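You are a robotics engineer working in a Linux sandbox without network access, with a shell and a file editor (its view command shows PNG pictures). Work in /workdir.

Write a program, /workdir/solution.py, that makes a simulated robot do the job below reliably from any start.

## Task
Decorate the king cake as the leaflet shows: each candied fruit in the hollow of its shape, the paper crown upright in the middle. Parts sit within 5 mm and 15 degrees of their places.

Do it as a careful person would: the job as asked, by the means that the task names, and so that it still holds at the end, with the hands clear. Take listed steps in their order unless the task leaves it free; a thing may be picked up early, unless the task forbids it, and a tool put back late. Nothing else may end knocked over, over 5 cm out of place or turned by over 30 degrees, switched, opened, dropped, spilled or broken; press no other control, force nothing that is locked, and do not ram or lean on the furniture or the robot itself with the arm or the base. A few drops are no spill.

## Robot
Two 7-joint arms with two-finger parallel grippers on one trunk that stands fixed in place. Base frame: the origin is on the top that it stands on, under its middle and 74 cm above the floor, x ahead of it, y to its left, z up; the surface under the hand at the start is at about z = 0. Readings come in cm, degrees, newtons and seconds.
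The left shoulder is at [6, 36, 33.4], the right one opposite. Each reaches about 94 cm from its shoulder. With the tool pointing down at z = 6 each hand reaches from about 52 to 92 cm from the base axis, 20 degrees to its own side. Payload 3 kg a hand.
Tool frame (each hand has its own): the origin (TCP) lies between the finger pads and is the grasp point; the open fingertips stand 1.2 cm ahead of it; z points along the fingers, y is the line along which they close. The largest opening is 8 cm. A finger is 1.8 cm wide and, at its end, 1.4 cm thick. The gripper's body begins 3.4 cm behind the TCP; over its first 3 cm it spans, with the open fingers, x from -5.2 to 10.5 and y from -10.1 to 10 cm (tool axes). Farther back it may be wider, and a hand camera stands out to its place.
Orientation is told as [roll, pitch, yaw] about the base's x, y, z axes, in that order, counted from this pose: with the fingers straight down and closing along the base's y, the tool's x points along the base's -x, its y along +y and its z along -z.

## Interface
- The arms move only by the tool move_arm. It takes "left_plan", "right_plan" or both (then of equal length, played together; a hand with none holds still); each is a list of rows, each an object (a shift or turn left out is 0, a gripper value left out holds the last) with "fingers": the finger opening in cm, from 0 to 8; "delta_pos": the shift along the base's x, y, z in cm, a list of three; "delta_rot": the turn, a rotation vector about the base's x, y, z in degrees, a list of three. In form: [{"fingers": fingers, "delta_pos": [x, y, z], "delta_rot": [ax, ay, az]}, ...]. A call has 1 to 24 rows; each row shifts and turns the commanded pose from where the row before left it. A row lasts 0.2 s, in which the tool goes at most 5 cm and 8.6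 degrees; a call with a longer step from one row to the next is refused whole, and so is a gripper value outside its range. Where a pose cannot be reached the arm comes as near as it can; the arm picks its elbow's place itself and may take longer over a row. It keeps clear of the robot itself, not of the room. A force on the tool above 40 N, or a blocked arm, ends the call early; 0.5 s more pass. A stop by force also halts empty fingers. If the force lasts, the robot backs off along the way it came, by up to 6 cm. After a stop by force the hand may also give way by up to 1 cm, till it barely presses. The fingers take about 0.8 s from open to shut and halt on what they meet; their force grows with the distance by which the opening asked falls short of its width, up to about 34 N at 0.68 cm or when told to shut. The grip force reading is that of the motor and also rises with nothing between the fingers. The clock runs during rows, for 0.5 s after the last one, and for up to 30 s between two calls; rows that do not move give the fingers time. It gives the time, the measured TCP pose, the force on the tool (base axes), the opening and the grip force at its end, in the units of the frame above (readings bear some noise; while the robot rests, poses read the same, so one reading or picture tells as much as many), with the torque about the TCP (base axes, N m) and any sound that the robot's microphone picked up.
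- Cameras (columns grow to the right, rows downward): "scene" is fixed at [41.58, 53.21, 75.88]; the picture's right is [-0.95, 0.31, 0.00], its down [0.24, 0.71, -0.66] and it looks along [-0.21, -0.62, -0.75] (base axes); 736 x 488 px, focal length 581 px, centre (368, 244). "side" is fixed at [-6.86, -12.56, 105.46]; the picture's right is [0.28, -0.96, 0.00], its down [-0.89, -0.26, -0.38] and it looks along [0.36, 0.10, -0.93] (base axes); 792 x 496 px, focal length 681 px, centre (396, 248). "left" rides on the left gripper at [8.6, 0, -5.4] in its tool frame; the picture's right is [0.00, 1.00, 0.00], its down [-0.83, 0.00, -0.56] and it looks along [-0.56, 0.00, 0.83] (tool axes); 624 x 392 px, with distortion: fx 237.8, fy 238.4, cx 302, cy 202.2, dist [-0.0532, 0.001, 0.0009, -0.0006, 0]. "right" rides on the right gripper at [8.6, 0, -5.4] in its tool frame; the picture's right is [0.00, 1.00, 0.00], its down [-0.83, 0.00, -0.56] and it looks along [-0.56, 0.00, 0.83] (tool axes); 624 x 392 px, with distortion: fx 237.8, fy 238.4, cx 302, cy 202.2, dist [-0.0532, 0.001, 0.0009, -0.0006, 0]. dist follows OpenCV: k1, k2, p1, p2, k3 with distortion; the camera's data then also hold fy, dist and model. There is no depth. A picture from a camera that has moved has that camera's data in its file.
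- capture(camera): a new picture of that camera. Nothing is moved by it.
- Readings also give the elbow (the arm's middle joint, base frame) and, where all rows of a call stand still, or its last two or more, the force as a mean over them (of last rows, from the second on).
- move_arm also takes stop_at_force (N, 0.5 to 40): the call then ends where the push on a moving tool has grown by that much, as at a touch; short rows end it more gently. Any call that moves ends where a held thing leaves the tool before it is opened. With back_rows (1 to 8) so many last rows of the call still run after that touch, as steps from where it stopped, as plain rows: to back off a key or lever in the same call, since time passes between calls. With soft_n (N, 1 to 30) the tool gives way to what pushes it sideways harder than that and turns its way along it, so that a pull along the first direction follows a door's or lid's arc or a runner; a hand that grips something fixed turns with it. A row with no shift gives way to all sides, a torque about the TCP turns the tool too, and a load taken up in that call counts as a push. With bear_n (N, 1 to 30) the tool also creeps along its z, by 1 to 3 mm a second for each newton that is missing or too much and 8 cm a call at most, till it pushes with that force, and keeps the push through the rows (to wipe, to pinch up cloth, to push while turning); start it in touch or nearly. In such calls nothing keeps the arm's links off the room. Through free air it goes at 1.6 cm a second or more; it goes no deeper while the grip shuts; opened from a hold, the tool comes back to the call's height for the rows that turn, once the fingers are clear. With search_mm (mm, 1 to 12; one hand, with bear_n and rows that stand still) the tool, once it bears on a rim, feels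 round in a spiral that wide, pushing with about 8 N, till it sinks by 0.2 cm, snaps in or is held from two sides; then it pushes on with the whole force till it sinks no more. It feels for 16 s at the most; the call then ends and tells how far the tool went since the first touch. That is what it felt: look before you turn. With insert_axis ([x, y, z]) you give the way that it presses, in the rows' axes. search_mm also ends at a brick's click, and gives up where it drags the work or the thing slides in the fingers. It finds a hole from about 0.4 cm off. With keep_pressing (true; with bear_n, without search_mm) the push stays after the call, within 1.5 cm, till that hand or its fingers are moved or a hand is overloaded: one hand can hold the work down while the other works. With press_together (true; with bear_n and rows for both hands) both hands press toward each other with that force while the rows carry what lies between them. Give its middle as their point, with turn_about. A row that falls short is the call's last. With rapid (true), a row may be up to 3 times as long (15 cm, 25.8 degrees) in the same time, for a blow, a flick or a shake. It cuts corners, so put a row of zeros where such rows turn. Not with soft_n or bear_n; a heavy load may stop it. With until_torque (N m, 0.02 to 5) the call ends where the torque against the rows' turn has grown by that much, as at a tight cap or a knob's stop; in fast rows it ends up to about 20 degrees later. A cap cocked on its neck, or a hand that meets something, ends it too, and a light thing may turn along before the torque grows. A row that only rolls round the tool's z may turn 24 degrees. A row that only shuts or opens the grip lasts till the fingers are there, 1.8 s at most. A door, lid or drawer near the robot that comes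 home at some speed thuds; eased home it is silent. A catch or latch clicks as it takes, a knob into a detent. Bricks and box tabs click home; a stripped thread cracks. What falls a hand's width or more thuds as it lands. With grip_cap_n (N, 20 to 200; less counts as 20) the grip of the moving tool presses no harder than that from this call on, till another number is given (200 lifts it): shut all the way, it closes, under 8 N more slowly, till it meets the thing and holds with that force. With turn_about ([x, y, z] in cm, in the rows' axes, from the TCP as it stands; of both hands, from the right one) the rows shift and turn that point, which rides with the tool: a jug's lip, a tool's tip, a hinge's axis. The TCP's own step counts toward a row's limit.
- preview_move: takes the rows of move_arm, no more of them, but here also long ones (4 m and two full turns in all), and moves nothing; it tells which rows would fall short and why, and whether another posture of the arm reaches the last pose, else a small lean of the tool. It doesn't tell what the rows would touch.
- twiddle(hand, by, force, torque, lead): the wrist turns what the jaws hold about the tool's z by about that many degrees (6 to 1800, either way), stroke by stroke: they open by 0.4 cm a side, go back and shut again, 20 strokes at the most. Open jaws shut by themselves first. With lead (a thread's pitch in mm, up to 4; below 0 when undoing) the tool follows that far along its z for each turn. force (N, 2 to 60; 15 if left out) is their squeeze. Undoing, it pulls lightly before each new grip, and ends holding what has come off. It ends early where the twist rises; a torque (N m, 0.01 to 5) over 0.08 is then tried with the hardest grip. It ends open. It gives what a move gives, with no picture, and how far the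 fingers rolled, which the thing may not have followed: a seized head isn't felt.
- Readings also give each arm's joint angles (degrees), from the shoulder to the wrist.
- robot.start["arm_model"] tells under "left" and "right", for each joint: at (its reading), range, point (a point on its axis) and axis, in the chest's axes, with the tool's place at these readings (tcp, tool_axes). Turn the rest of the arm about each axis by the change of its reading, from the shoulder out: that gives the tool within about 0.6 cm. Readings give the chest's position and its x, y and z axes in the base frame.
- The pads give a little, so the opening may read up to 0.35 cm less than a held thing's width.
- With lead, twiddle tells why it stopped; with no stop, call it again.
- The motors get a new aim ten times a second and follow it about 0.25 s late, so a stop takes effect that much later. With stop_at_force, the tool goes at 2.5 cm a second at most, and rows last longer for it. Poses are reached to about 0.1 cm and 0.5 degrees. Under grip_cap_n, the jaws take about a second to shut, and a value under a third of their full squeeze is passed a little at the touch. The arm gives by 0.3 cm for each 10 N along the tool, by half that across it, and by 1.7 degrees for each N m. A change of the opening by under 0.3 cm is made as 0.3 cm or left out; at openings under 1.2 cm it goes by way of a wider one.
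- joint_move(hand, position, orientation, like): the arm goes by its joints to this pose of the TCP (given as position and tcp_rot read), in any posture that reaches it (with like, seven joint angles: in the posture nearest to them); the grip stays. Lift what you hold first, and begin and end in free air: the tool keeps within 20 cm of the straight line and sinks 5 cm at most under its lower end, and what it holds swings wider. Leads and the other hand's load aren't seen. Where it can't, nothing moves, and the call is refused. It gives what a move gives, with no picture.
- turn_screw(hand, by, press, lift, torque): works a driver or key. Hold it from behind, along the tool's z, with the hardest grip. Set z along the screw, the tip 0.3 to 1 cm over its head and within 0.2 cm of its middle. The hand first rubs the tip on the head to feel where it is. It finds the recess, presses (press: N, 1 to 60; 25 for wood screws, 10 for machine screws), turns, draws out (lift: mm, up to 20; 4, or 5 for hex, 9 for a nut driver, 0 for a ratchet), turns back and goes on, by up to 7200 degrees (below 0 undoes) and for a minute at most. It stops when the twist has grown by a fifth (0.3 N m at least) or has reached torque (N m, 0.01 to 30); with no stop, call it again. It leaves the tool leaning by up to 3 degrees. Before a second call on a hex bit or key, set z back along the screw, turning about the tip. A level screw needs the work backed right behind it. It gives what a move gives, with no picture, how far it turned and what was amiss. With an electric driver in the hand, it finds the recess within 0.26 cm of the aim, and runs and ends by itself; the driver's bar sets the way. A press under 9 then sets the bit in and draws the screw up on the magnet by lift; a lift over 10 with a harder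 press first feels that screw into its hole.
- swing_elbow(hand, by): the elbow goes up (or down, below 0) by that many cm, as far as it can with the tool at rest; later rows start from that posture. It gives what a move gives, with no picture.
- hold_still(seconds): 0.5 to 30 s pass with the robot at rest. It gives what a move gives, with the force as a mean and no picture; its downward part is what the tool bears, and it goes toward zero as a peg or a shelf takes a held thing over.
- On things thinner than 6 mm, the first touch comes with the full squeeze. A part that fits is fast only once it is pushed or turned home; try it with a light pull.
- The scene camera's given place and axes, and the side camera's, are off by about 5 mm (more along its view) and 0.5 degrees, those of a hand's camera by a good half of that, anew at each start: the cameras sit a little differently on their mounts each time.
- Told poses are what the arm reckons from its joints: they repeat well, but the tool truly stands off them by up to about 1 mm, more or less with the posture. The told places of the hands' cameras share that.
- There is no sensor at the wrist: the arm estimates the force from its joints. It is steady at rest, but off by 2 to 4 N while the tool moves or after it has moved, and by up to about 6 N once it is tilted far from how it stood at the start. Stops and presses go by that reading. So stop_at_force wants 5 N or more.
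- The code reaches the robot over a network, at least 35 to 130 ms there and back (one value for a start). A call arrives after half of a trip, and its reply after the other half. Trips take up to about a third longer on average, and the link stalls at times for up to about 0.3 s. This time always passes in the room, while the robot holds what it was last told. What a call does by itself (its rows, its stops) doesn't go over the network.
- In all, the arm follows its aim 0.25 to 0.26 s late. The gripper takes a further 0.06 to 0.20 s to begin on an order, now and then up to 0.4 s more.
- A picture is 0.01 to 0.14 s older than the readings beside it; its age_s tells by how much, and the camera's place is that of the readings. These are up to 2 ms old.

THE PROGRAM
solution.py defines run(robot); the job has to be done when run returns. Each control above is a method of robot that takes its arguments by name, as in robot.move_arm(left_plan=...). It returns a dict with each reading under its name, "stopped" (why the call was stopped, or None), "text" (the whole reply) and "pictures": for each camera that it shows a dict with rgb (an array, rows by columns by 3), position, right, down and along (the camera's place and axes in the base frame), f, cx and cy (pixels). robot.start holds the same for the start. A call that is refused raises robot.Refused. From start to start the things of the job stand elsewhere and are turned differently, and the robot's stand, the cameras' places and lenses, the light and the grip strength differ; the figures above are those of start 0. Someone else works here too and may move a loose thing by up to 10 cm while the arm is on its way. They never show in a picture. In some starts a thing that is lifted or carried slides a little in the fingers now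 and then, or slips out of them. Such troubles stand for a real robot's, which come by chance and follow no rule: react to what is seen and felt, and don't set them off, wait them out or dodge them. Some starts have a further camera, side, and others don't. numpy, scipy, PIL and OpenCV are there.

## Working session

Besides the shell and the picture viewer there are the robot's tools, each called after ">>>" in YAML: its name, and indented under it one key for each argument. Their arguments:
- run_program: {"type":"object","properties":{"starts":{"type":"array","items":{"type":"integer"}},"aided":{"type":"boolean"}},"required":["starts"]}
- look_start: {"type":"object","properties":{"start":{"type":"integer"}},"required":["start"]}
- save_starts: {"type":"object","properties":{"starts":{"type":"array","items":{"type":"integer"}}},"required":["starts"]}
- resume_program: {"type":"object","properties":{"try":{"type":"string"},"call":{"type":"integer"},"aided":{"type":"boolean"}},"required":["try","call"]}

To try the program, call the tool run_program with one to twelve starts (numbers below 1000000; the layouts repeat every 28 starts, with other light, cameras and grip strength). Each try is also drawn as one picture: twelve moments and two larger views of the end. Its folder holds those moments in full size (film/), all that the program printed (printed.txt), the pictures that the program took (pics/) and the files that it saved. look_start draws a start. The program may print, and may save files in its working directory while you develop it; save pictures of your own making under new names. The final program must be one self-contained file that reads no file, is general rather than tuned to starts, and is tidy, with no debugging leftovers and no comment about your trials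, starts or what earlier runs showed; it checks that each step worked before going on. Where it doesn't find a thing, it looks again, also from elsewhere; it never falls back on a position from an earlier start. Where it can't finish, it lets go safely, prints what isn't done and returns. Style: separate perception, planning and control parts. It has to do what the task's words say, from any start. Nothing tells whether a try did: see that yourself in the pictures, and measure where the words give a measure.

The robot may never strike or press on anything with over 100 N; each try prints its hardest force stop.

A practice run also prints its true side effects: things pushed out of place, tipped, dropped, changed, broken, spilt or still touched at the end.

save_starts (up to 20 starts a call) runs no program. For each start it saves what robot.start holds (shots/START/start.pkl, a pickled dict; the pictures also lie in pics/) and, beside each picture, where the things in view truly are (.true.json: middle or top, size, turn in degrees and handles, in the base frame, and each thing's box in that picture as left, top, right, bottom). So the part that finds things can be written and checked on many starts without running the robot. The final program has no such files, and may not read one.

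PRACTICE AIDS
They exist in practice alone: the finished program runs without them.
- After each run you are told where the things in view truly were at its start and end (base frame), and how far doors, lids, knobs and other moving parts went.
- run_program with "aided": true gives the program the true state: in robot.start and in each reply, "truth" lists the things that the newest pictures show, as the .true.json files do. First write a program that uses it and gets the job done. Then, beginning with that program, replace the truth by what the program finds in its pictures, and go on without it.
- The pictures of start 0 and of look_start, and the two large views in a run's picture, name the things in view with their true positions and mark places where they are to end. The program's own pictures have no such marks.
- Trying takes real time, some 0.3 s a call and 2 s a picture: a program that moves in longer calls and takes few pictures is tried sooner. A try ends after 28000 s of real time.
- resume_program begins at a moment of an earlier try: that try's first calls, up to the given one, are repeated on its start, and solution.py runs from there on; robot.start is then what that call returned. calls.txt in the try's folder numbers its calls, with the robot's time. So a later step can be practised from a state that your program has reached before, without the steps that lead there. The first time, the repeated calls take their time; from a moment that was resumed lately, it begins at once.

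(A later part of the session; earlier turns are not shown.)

View /workdir/dev/t.png

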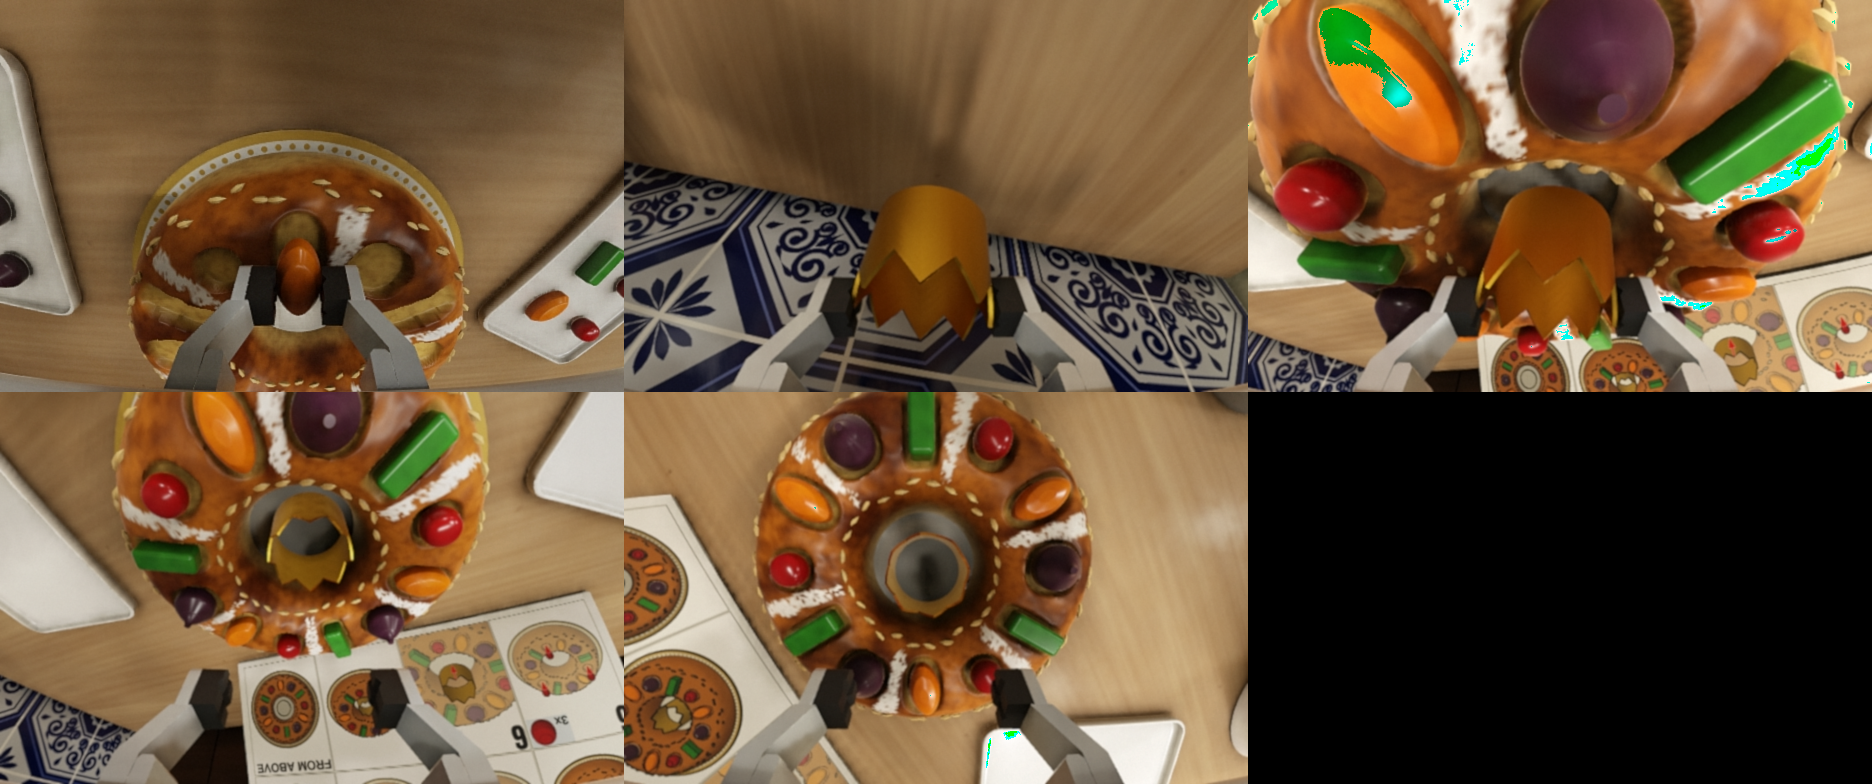

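```bash
cd /workdir && wc -l src/*.py && cat src/a_common.py && cat src/c_planning.py
```

```text
  278 src/a_common.py
  519 src/b_perception.py
  673 src/c_planning.py
  121 src/d_control.py
  379 src/e_job.py
 1970 total
"""Decorate the king cake: twelve candied fruits into their hollows, then the paper crown.

Parts: the things of the job, perception, planning, control, and the job that joins them.
Lengths are in cm, forces in N, angles in radians unless a name says degrees.
"""
import itertools
from contextlib import suppress
from copy import copy
from dataclasses import dataclass, field, replace

import cv2
import numpy as np
from scipy import ndimage
from scipy.optimize import least_squares, linear_sum_assignment
from scipy.sparse.csgraph import dijkstra
from scipy.spatial.transform import Rotation

# ======================================================================================
# The things of the job
# ======================================================================================

HANDS = ("left", "right")
UP = np.array([0.0, 0.0, 1.0])
TOOL_DOWN = np.diag([-1.0, 1.0, -1.0])
FINGERTIP = 1.2           # how far the fingertips stand ahead of the TCP
FINGER_HALF_WIDTH = 0.9


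def turn_z(angle):
    return Rotation.from_euler("z", angle).as_matrix()


def turn_y(angle):
    return Rotation.from_euler("y", angle).as_matrix()


def turn_x(angle):
    return Rotation.from_euler("x", angle).as_matrix()


def turns_between(rot_from, rot_to):
    """Rotation vectors that lead from one orientation to another."""
    return Rotation.from_matrix(rot_to @ np.swapaxes(rot_from, -1, -2)).as_rotvec()


def heading(angle):
    """The level unit vectors at the given angles."""
    angle = np.asarray(angle, float)
    return np.stack([np.cos(angle), np.sin(angle), np.zeros_like(angle)], -1)


def wrap(angle, period=2 * np.pi):
    return (angle + period / 2) % period - period / 2


def other_hand(hand):
    return HANDS[1 - HANDS.index(hand)]


def tool_pose(reply, hand):
    """The TCP and the tool's orientation, as a reply of the robot tells them."""
    turn = Rotation.from_euler("xyz", reply[f"{hand}_tcp_rot"], degrees=True)
    return np.array(reply[f"{hand}_position"], float), turn.as_matrix() @ TOOL_DOWN


def oval(length, width, squareness=2.0, count=32):
    """Points round a level oval; it is an ellipse at a squareness of 2."""
    circle = heading(np.linspace(0, 2 * np.pi, count, endpoint=False))
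    return circle / np.linalg.norm(circle, squareness, axis=1, keepdims=True) * [length / 2, width / 2, 0]


def layered(length, width, layers, squareness=2.0):
    """Points on a stack of ovals, each given as (height, share of the full size)."""
    return np.vstack([oval(length, width, squareness) * share + z * UP for z, share in layers])


def bevelled_bar(length, width, height, bevel):
    half = np.array([length, width, height]) / 2
    corners = np.array(list(itertools.product((-1, 1), repeat=3)))
    faces = [corners * (half - bevel * (1 - axis)) for axis in np.eye(3)]
    return np.vstack(faces) + height / 2 * UP


def crown_wall(radii, band, height):
    """The flat pieces of a crown's wall, two to each spike."""
    corners = [[heading(i * np.pi / CROWN_SPIKES) * radius + z * UP for radius in radii for z in (0, top)]
               for i, top in enumerate([band, height] * CROWN_SPIKES)]
    return tuple(np.array(corners[i - 1] + corners[i]) for i in range(len(corners)))


@dataclass(frozen=True)
class Colour:
    """Ranges of hue (degrees, red at 0), saturation and brightness."""
    hue: tuple
    saturation: tuple
    brightness: tuple = (-10, 300)
    gloom: float = 25.0     # the brightness under which it can't be told from other colours
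    sheen: "Colour" = None  # how it may look where it mirrors the light

    def match(self, rgb):
        """From 0 to 1, how well each pixel of a picture fits."""
        hue, saturation, brightness = cv2.split(cv2.cvtColor(np.maximum(rgb, 0), cv2.COLOR_RGB2HSV))
        fit = 1.0
        for value, (low, high), soft in ((wrap(hue, 360), self.hue, 6), (saturation, self.saturation, 0.12),
                                         (brightness, self.brightness, 20)):
            fit = fit * np.clip(np.minimum(value - low, high - value) / soft + 0.5, 0, 1)
        return fit

    def may_match(self, rgb):
        fit = np.maximum(self.match(rgb), np.clip((self.gloom - rgb.max(-1)) / 15, 0, 1))
        return np.maximum(fit, self.sheen.match(rgb)) if self.sheen else fit


@dataclass(frozen=True, eq=False)
class Kind:
    """A kind of part. Its frame lies in the middle of its foot, x along its length."""
    name: str
    length: float
    width: float
    height: float
    grip_level: float      # height of the fingertips over its foot while it is held
    bite: float            # how far under its width the fingers shut: enough to hold it, too little to spoil it
    colour: Colour
    pieces: tuple          # sets of points whose hulls make up its shape
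    hollow: tuple = ()     # length, width and squareness of its hollow in the cake
    period: float = 0.0    # the least turn after which it looks the same; 0 if it always does

    @property
    def is_round(self):
        return self.length == self.width


CROWN_SPIKES = 8
ORANGE = Kind("orange", 3.7, 2.0, 1.5, 0.4, 0.34, Colour((11, 39), (0.62, 2)),
              (layered(3.64, 1.92, [(0, 0.66), (0.25, 0.97), (0.55, 1), (0.9, 0.94), (1.25, 0.73), (1.5, 0.33)], 1.8),),
              (4.75, 2.5, 2.1), np.pi)
STRIP = Kind("pumpkin strip", 3.7, 1.4, 1.4, 0.5, 0.18, Colour((65, 140), (0.28, 2)),
             (bevelled_bar(3.57, 1.35, 1.36, 0.16),), (4.83, 1.9, 4.6), np.pi)
FIG = Kind("fig", 2.8, 2.8, 2.8, 0.45, 0.43,
           Colour((-50, 9), (0.18, 0.66), (-10, 170), 45, Colour((-200, 200), (-1, 0.36), (-10, 90))),
           (layered(2.74, 2.74, [(0, 0.51), (0.3, 0.92), (0.7, 1), (1.1, 0.99), (1.5, 0.8), (2.8, 0.04)]),),
           (3.3, 3.3, 2.3))
CHERRY = Kind("cherry", 2.1, 2.1, 1.9, 0.45, 0.36, Colour((-12, 10), (0.6, 2)),
              (layered(1.97, 1.97, [(0, 0.6), (0.25, 0.82), (0.6, 0.99), (0.95, 1), (1.3, 0.97), (1.65, 0.76),
                                    (1.87, 0.22)]),), (2.6, 2.6, 2.4))
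CROWN = Kind("paper crown", 5.6, 5.6, 4.0, 2.7, 0.28, Colour((17, 52), (0.68, 2)),
             crown_wall((2.68, 2.8), 2.93, 4.12), period=2 * np.pi / CROWN_SPIKES)

LEAFLET_STEPS = (ORANGE, STRIP, FIG, CHERRY, CROWN)
HOLLOW_KINDS = (STRIP, FIG, ORANGE, CHERRY) * 3     # anticlockwise, evenly spaced
HOLLOW_RING = 8.2
HOLLOW_FLOOR = 4.8
HOLLOW_RIM = 5.16
CAKE_TOP = 5.6
CAKE_HALF_WIDTH = 4.2
CAKE_ROUNDING = 2.75
PLATE_RADIUS = 13.6
PLATE_TOP = 0.4
DISH_SIZE = (21.0, 16.0)
DISH_FLOOR = 0.4
DISH_RIM = 1.2
LEAFLET_WIDTH = 42.0
LEAFLET_HEIGHT = 26.5
LEAFLET_LEAN = np.radians(26.5)
LEAFLET_DEPTH = 19.5
CLUTTER_FRONT = 16.0    # x from which on other things may stand
PLACE_TOLERANCE = 0.4
TURN_TOLERANCE = np.radians(11)


@dataclass(eq=False)
class Part:
    """A fruit or the crown, or a seat where one is to go."""
    kind: Kind
    foot: np.ndarray
    rot: np.ndarray
    doubt: float = np.inf    # how far off its measured place may be

    @property
    def yaw(self):
        return np.arctan2(self.rot[1, 0], self.rot[0, 0])

    @property
    def middle(self):
        return self.foot + self.rot[:, 2] * self.kind.height / 2

    def pieces(self):
        return [self.foot + piece @ self.rot.T for piece in self.kind.pieces]

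    def points(self):
        return np.vstack(self.pieces())

    def misfit(self, other):
        """How far it lies from the other's place, and how far it is turned or tilted from it."""
        turn = 0.0 if self.kind.is_round else abs(wrap(self.yaw - other.yaw, np.pi))
        tilt = np.arccos(np.clip(self.rot[:, 2] @ other.rot[:, 2], -1, 1))
        return np.linalg.norm(self.middle - other.middle), max(turn, tilt)

    def sits_in(self, seat):
        shift, turn = self.misfit(seat)
        return self.kind is seat.kind and shift < PLACE_TOLERANCE and turn < TURN_TOLERANCE


@dataclass(eq=False)
class Flat:
    """The level pose of something that stands on the table."""
    xy: np.ndarray
    yaw: float

    def to_base(self, local):
        return np.asarray(local, float) @ turn_z(self.yaw).T + np.append(self.xy, 0)

    def to_local(self, points):
        return (np.asarray(points, float) - np.append(self.xy, 0)) @ turn_z(self.yaw)


def cake_seats(cake):
    """The twelve seats of the fruits and, last, that of the crown."""
    angles = np.arange(len(HOLLOW_KINDS)) * 2 * np.pi / len(HOLLOW_KINDS)
    seats = [Part(kind, cake.to_base(heading(a) * HOLLOW_RING + HOLLOW_FLOOR * UP), turn_z(cake.yaw + a))
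             for kind, a in zip(HOLLOW_KINDS, angles)]
    return seats + [Part(CROWN, cake.to_base(PLATE_TOP * UP), turn_z(cake.yaw))]


@dataclass
class Scene:
    """What is known of the table and of all that stands on it."""
    cake: Flat = None
    seats: list = field(default_factory=list)
    dishes: list = field(default_factory=list)
    parts: list = field(default_factory=list)
    leaflets: list = field(default_factory=list)  # the middle of each one's front edge; x leads behind it
    far_edge: float = np.inf                      # x of the wall ahead
    right_edge: float = -np.inf                   # y of the wall on the right
    left_edge: float = np.inf                     # y from which on other things stand on the table

    def put_cake(self, cake):
        """Takes a new pose of the cake; its seats and what lies on it go along."""
        if self.cake is None:
            self.seats = cake_seats(cake)
        else:
            for part in self.seats + [part for part in self.parts if self.is_on_cake(part.foot)]:
                part.foot = cake.to_base(self.cake.to_local(part.foot))
                part.rot = turn_z(cake.yaw - self.cake.yaw) @ part.rot
        self.cake = cake

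    def is_on_cake(self, point):
        return np.linalg.norm(point[:2] - self.cake.xy) < HOLLOW_RING + CAKE_HALF_WIDTH

    def rests_on_cake(self, part):
        return self.is_on_cake(part.foot) and part.foot[2] < self.level_under(part.foot) + 0.9

    def is_on_table(self, point):
        return -5 < point[0] < self.far_edge and self.right_edge < point[1] < self.left_edge

    def dish_under(self, point):
        return next((dish for dish in self.dishes
                     if np.all(np.abs(dish.to_local(point)[:2]) < np.array(DISH_SIZE) / 2)), None)

    def level_under(self, point):
        """The height at which a part would rest there."""
        from_middle = np.linalg.norm(point[:2] - self.cake.xy)
        if abs(from_middle - HOLLOW_RING) < CAKE_HALF_WIDTH - 1:
            in_hollow = any(np.linalg.norm(seat.foot[:2] - point[:2]) < 0.8 for seat in self.seats)
            return HOLLOW_FLOOR if in_hollow else CAKE_TOP
        if from_middle < PLATE_RADIUS:
            return PLATE_TOP
        return DISH_FLOOR if self.dish_under(point) else 0.0

    def empty_seats(self, kind):
        return [seat for seat in self.seats
                if seat.kind is kind and not any(part.sits_in(seat) for part in self.parts)]

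    def is_seated(self, part):
        return any(part.sits_in(seat) for seat in self.seats)

    def loose_parts(self, kind):
        return [part for part in self.parts if part.kind is kind and not self.is_seated(part)]


# ======================================================================================
# Planning
# ======================================================================================

HOVER = 10.6            # TCP height from which things are approached and at which they are carried
LEAN_DEGREES = (0, 10, -10, 20, -20, 30, -30, 42, -42)
HIGH_LEVEL = 36.0       # TCP height that clears everything on the table
CLUTTER_HEIGHT = 12.0
WIDE = 500.0
JOINT_WEIGHTS = np.array([1.5, 1.5, 1.2, 1.0, 0.6, 0.6, 0.4])
JOINT_MARGIN = np.radians(2.5)
ROUTE_GAPS = (0.7, 0.3)     # in ample gaps: what a route should keep, and what it must
AWKWARD = 19.0          # a transfer that costs more is a last resort
TURN_LEVER = 20.0       # cm of shift that weigh as much as one radian of turn


class Arm:
    """Kinematics and bulk of one arm. All methods take many postures at once."""

    def __init__(self, start, hand):
        model = start["arm_model"][hand]
        axes, origin = np.array(start["chest axes"]).T, np.array(start["chest position"])
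        self.zero = np.radians(model["at"])
        self.low, self.high = np.radians(model["range"]).T
        self.points = np.array(model["point"]) @ axes.T + origin
        self.axes = np.array(model["axis"]) @ axes.T
        self.axes /= np.linalg.norm(self.axes, axis=1, keepdims=True)
        self.tcp = axes @ np.array(model["tcp"]) + origin
        self.tool = axes @ np.array(model["tool_axes"]).T
        self.cross = np.array([np.cross(np.eye(3), axis) for axis in self.axes])
        self.shoulder = self.points[1]
        self.sense = np.sign(self.axes[0, 2])

    def frames(self, q):
        """Joint points, joint axes, TCP and tool orientation."""
        change = (np.atleast_2d(q) - self.zero)[:, :, None, None]
        turns = np.eye(3) + np.sin(change) * self.cross + (1 - np.cos(change)) * (self.cross @ self.cross)
        rot, shift = np.tile(np.eye(3), (len(change), 1, 1)), 0.0
        points, axes = [], []
        for joint, point in enumerate(self.points):
            points.append(rot @ point + shift)
            axes.append(rot @ self.axes[joint])
            rot = rot @ turns[:, joint]
            shift = points[-1] - rot @ point
        return np.stack(points, 1), np.stack(axes, 1), rot @ self.tcp + shift, rot @ self.tool

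    def solve(self, q, position, rot, rounds=25):
        """Postures near q that reach the poses by the least joint motion, and which of them do."""
        q = np.atleast_2d(q).copy()
        position = np.broadcast_to(position, (len(q), 3))
        rot = np.broadcast_to(rot, (len(q), 3, 3))
        low, high = self.low + JOINT_MARGIN, self.high - JOINT_MARGIN
        busy = np.arange(len(q))
        for _ in range(rounds):
            points, axes, tcp, tool = self.frames(q[busy])
            error = np.hstack([position[busy] - tcp, TURN_LEVER * turns_between(tool, rot[busy])])
            off = np.linalg.norm(error, axis=1) > 0.03
            busy, points, axes, tcp, error = busy[off], points[off], axes[off], tcp[off], error[off]
            if not len(busy):
                break
            effect = np.concatenate([np.cross(axes, tcp[:, None] - points), TURN_LEVER * axes], 2)
            step = self._least_step(effect, error)
            stuck = ((q[busy] <= low) & (step < 0)) | ((q[busy] >= high) & (step > 0))
            step = self._least_step(effect * ~stuck[:, :, None], error)
            step *= np.minimum(1, 0.5 / np.abs(step).max(1, keepdims=True).clip(1e-9))
            q[busy] = np.clip(q[busy] + step, low, high)
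        reached = np.ones(len(q), bool)
        reached[busy] = False
        return q, reached

    @staticmethod
    def _least_step(effect, error):
< truncated lines 360-722 >
...for bearing, stretch, _ in options]) + HIGH_LEVEL * UP
            rot = turn_z([side * bearing + roll * np.pi for bearing, _, roll in options]) @ TOOL_DOWN
            q, cost = self.postures(hand, position, rot, None)
            cost += gap_cost(self.hand_gaps(self.surroundings(), position, rot, hand_points(8.0)) - 0.5)
            away = side * (position[:, 1] - (self.scene.cake.xy[1] if self.scene.cake else 0))
            self.rest[hand] = q[np.argmin(cost - 0.15 * np.minimum(away, 52))]

    def viewpoints(self, hand, point, distance, slants_degrees=(5, 20, 34)):
        """Costs, bearings and postures from which the hand's camera sees the point from above, cheapest first."""
        offset, axes = self.mounts[hand]
        aim = axes @ [0, -np.sin(0.1), np.cos(0.1)]
        own_slant = np.arctan2(-aim[0], aim[2])
        bearing, slant = np.radians(list(itertools.product(range(0, 360, 30), slants_degrees))).T
        rot = turn_z(bearing) @ turn_y(own_slant - slant) @ TOOL_DOWN
        position = point - rot @ (offset + distance * aim)
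        q, cost = self.postures(hand, position, rot, self.rest[other_hand(hand)])
        cost += gap_cost(self.hand_gaps(self.surroundings(), position, rot, hand_points(8.0)) - 1) + 2 * slant
        return [(cost[i], bearing[i], q[i]) for i in np.argsort(cost) if np.isfinite(cost[i])]

    def lookouts(self, near):
        """Points to look at so that all of the table is seen: the given one, then the others by their distance."""
        right, left = max(self.scene.right_edge, -110), min(self.scene.left_edge, 60)
        points = grid([14, 40], np.linspace(right + 12, left - 10, int((left - right) / 24) + 1)).reshape(-1, 3)
        return [near, *points[np.argsort(np.linalg.norm(points - near, axis=1))]]

    # ---- holds -----------------------------------------------------------------------

    def reaches(self, target, holds, placing, without, dodges=PLAIN):
        """All clear ways to take the target, or to set a part down on it, cheapest first."""
        kind, solids, found = target.kind, self.surroundings(without), []
        spins = np.arange(0, 360, 22.5 if kind.is_round else 180)
        may_stay_high = placing or self.scene.is_on_cake(target.foot)
        for hand, by_ends, dodge in itertools.product(HANDS, (False, True), dodges):
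            group = [hold for hold in holds if hold.hand == hand and hold.by_ends == by_ends]
            if not group:
                continue
            poses = [hold.tool_in_part(kind, dodge) for hold in group]
            frames = target.rot @ turn_z(np.radians(spins))
            position = target.foot + np.vstack([frames @ tcp for tcp, _ in poses])
            rot = np.vstack([frames @ tool for _, tool in poses])
            span = group[0].span(kind)
            opening = release_opening(kind, span) if placing else span + dodge.slack
            points, cost = hand_points(opening), np.full(len(position), dodge.cost)
            if may_stay_high:
                position, extra = self.lowest_clear(solids, position, rot, points, kind, placing)
                cost += extra
            rise = hover_over(position, kind) - position
            shares = (0.5, 1.0) if may_stay_high else (0.0, 0.5, 1.0)
            cost += gap_cost(np.min([self.hand_gaps(solids, position + share * rise, rot, points)
                                     for share in shares], 0))
            clear = np.flatnonzero(np.isfinite(cost))
            if len(clear):
                q, strain = self.postures(hand, position[clear], rot[clear], self.rest[other_hand(hand)],
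                                          rise[clear, 2], without)
                found += [Reach(group[i // len(spins)], target.rot.T @ (position[i] - target.foot),
                                target.rot.T @ rot[i], opening, posture, cost[i] + extra)
                          for i, posture, extra in zip(clear, q, strain) if np.isfinite(extra)]
        return sorted(found, key=lambda reach: reach.cost)

    def lowest_clear(self, solids, position, rot, points, kind, placing):
        """Raises each pose till the fingers clear the cake: a part is let go from there, or taken by its top."""
        position, cost = position + 0.05 * UP, np.full(len(position), np.inf)
        most = (1.7 if kind is CROWN else 1.0) if placing else kind.height - kind.grip_level - 0.4
        for fall in np.arange(0.05, most, 0.05):
            stuck = np.flatnonzero(np.isinf(cost))
            if not len(stuck):
                break
            clear = self.hand_gaps(solids, position[stuck], rot[stuck], points) > 0.2
            cost[stuck[clear]] = 3 * fall ** 2
            position[stuck[~clear], 2] += 0.05
        return position, cost

    def way_gap(self, reach, part, solids):
        """The open hand's least gap to the solids on its way down to the part."""
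        position, rot = reach.pose(part)
        way = np.linspace(position, hover_over(position, part.kind), 4)
        return self.hand_gaps(solids, way, np.tile(rot, (4, 1, 1)), hand_points(reach.opening)).min()

    def is_clear(self, reach, part):
        """Whether the open hand still fits round the part where it is now."""
        return self.way_gap(reach, part, self.surroundings(part)) > -0.2

    def transfers(self, parts, seats, postures):
        """Transfers of parts of one kind to its seats; the first is the one to begin with."""
        kind = parts[0].kind
        may_take_ends = kind is STRIP or kind is ORANGE and seats[0] not in self.scene.seats    # round ends let it turn
        holds = [Hold(hand, lean, by_ends) for hand in self.working_hands for lean in LEAN_DEGREES
                 for by_ends in {False, may_take_ends}]
        picks = [self.reaches(part, holds, False, part) for part in parts]
        for part, found in zip(parts, picks):
            if min((reach.hold.cost() + reach.cost for reach in found), default=np.inf) > 5:
                found += self.reaches(part, holds, False, part, DODGES)
        tenants = [next((part for part in parts if part.misfit(seat)[0] < kind.length), None) for seat in seats]
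        places = [self.reaches(seat, holds, True, tenant) for seat, tenant in zip(seats, tenants)]
        table = {}
        for (i, part), (j, seat) in itertools.product(enumerate(parts), enumerate(seats)):
            options = sorted((Transfer(part, seat, pick, place) for pick in picks[i] for place in places[j]
                              if pick.hold == place.hold and tenants[j] in (None, part)), key=effort)
            by_hand = [[option for option in options if option.pick.hold.hand == hand][:3] for hand in HANDS]
            table[i, j] = sorted(sum(by_hand, []), key=effort)
        prices = np.array([[effort(table[i, j][0]) if table[i, j] else 1000 for j in range(len(seats))]
                           for i in range(len(parts))])

        def needs_other_hand(pair):
            hand = table[pair][0].pick.hold.hand
            return np.abs(postures[other_hand(hand)] - self.rest[other_hand(hand)]).max() > 0.2

        pairs = [pair for pair in zip(*linear_sum_assignment(prices)) if table[pair]]
        return [option for pair in sorted(pairs, key=needs_other_hand) for option in table[pair]]

    def free_spots(self, kind, away_from=None, count=6):
        """Places beside the cake with room all round, where a part can be laid by."""
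        offsets = grid(np.arange(-20, 11, 5.0), np.arange(-45, 46, 5.0)).reshape(-1, 3)
        points = offsets[np.argsort(np.abs(offsets) @ [2, 1, 0])] + np.append(self.scene.cake.xy, DISH_RIM)
        if away_from:
            points = points[np.linalg.norm(points - away_from.foot, axis=1) > 16]
        room = np.min([solid.distance(points) for solid in self.obstacles()], 0)
        return [Part(kind, np.append(point[:2], self.scene.level_under(point)), turn_z(np.pi / 2 * index))
                for index, point in enumerate(points[room > 4.5][:count])]

    def relays(self, parts, seats, postures):
        """Transfers to free spots from where another hold brings the part to a seat."""
        for spot in self.free_spots(parts[0].kind):
            for onward in self.transfers([spot], seats, postures)[:1]:
                yield from (replace(option, onward=onward.cost) for option in self.transfers(parts, [spot], postures))

    def clearings(self, parts, seats, postures):
        """Transfers to free spots of other loose parts that are in the way of a hold on one of the parts."""
        others = [part for part in self.scene.parts if part not in parts and not self.scene.is_seated(part)]
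        unhindered = copy(self)
        unhindered.scene = replace(self.scene, parts=[part for part in self.scene.parts if part not in others])
        wishes = itertools.chain(unhindered.transfers(parts, seats, postures), unhindered.relays(parts, seats, postures))
        for wish, other in itertools.product(itertools.islice(wishes, 4), others):
            if self.way_gap(wish.pick, wish.part, [part_solid(other)]) < 0.1:
                spots = self.free_spots(other.kind, wish.part)
                yield from (replace(option, onward=wish.cost) for option in self.transfers([other], spots, postures))

    def options(self, parts, seats, postures):
        """Transfers that get the work on: straight to a seat, by way of a free spot, or making room."""
        awkward = []
        for plan in (self.transfers, self.relays, self.clearings):
            for option in plan(parts, seats, postures):
                if option.hardest < AWKWARD:
                    yield option
                else:
                    awkward.append(option)
        yield from sorted(awkward, key=lambda option: option.hardest)

    def places_for(self, target, hold):
        """Where and how a held part can be set down instead: the open seats if it was bound for one, free spots."""
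        seats = [seat for seat in self.scene.empty_seats(target.kind) if target in self.scene.seats
                 and all(part.misfit(seat)[0] > seat.kind.length for part in self.scene.parts)]
        for places in (seats, self.free_spots(target.kind)):
            options = [(place, reach) for place in places for reach in self.reaches(place, [hold], True, None)]
            yield from sorted(options, key=lambda option: option[1].cost)

    # ---- routes ----------------------------------------------------------------------

    def has_routes(self, transfer, posture):
        """Whether the arm gets from the posture to the part, and with the part to its seat."""
        pick, hand = transfer.pick, transfer.pick.hold.hand
        rest, load = self.rest[other_hand(hand)], pick.hold.load(transfer.part, pick.pose(transfer.part))
        return (self.route(hand, posture, pick.posture, rest, hand_points(pick.opening))
                and self.route(hand, pick.posture, transfer.place.posture, rest, hand_points(pick.opening, load)))

    def route(self, hand, start, goal, other, points):
        """Postures to pass, the goal last, so that straight joint moves keep clear; None if there are none."""
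        nodes = np.vstack([start, goal, self.detours(hand, start, goal)])
        room = self.arm_gaps(hand, nodes, other, points)
        room[2:][self.is_shunned(hand, nodes[2:])] = -np.inf
        for wanted in ROUTE_GAPS:
            keep = np.flatnonzero((room > wanted + 0.2) | (np.arange(len(nodes)) < 2))
            least = np.minimum(room[keep] - 0.2 * np.abs(room[keep]) - 0.02, wanted)
            stops = self.shortest_way(hand, nodes[keep], least, other, points)
            if stops:
                return stops
        return None

    def shortest_way(self, hand, nodes, least, other, points):
        """Stops from the first node to the second; each leg keeps the lesser of the gaps asked at its ends."""
        lengths = np.linalg.norm((nodes[:, None] - nodes) * JOINT_WEIGHTS, axis=2) + 0.5
        free = set()
        for _ in range(200):
            _, before = dijkstra(lengths, indices=1, return_predecessors=True)
            if before[0] < 0:
                break
            legs = [(0, before[0])]
            while legs[-1][1] != 1:
                legs.append((legs[-1][1], before[legs[-1][1]]))
            for a, b in (leg for leg in legs if leg not in free):
                way = np.linspace(nodes[a], nodes[b], int(np.abs(nodes[b] - nodes[a]).max() / 0.04) + 3)
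                if self.arm_gaps(hand, way, other, points).min() < min(least[a], least[b]):
                    lengths[a, b] = lengths[b, a] = np.inf
                    break
                free.add((a, b))
            else:
                return [stop for a, b in legs for stop in self.straight_legs(hand, nodes[a], nodes[b])]
        return None

    def detours(self, hand, start, goal):
        """Postures over and beside the direct way."""
        arm, chance = self.arms[hand], np.random.default_rng(0)
        along = np.linspace(start, goal, 5)
        _, _, tcp, tool = arm.frames(along)
        outward = heading(np.arctan2(tcp[:, 1] - arm.shoulder[1], tcp[:, 0] - arm.shoulder[0]))
        shifts = [lift * UP + out * outward for lift in (3, 8, 16, 28) for out in (0, -8, 8)]
        q, fine = arm.solve(np.vstack([along] * len(shifts)), np.vstack([tcp + shift for shift in shifts]),
                            np.vstack([tool] * len(shifts)))
        bearings = arm.sense * np.arctan2(outward[:, 1], outward[:, 0])
        upright = [(bearing, upper, 0, elbow, 0, np.pi - upper - elbow, roll)
                   for bearing, roll in zip(bearings, along[:, 6])
                   for upper, elbow in np.radians([(-15, 135), (0, 125), (0, 100), (20, 110), (20, 80), (40, 70)])]
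        q = np.vstack([q[fine], upright])
        strays = q[chance.integers(len(q), size=30)] + chance.normal(0, 0.3, (30, 7))
        return np.clip(np.vstack([q, strays]), arm.low + 2 * JOINT_MARGIN, arm.high - 2 * JOINT_MARGIN)

    def straight_legs(self, hand, start, goal):
        """Splits a joint move till the TCP stays near a straight line and does not sag on any leg."""
        tcp = self.arms[hand].frames(np.linspace(start, goal, 12))[2]
        bulge = np.linalg.norm(tcp - np.linspace(tcp[0], tcp[-1], 12), axis=1).max()
        if bulge < 14 and tcp[:, 2].min() > tcp[[0, -1], 2].min() - 3:
            return [goal]
        middle = (start + goal) / 2
        return self.straight_legs(hand, start, middle) + self.straight_legs(hand, middle, goal)


def effort(transfer):
    """The cost of a transfer, with the joint motion that the carrying takes."""
    return transfer.cost + 0.5 * np.linalg.norm(transfer.pick.posture - transfer.place.posture)


def camera_mount(start, hand):
    """The place and the axes of a hand's camera in its tool frame."""
    position, rot = tool_pose(start, hand)
    picture = start["pictures"][hand]
    axes = np.column_stack([picture["right"], picture["down"], picture["along"]])
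    return rot.T @ (picture["position"] - position), rot.T @ axes
```

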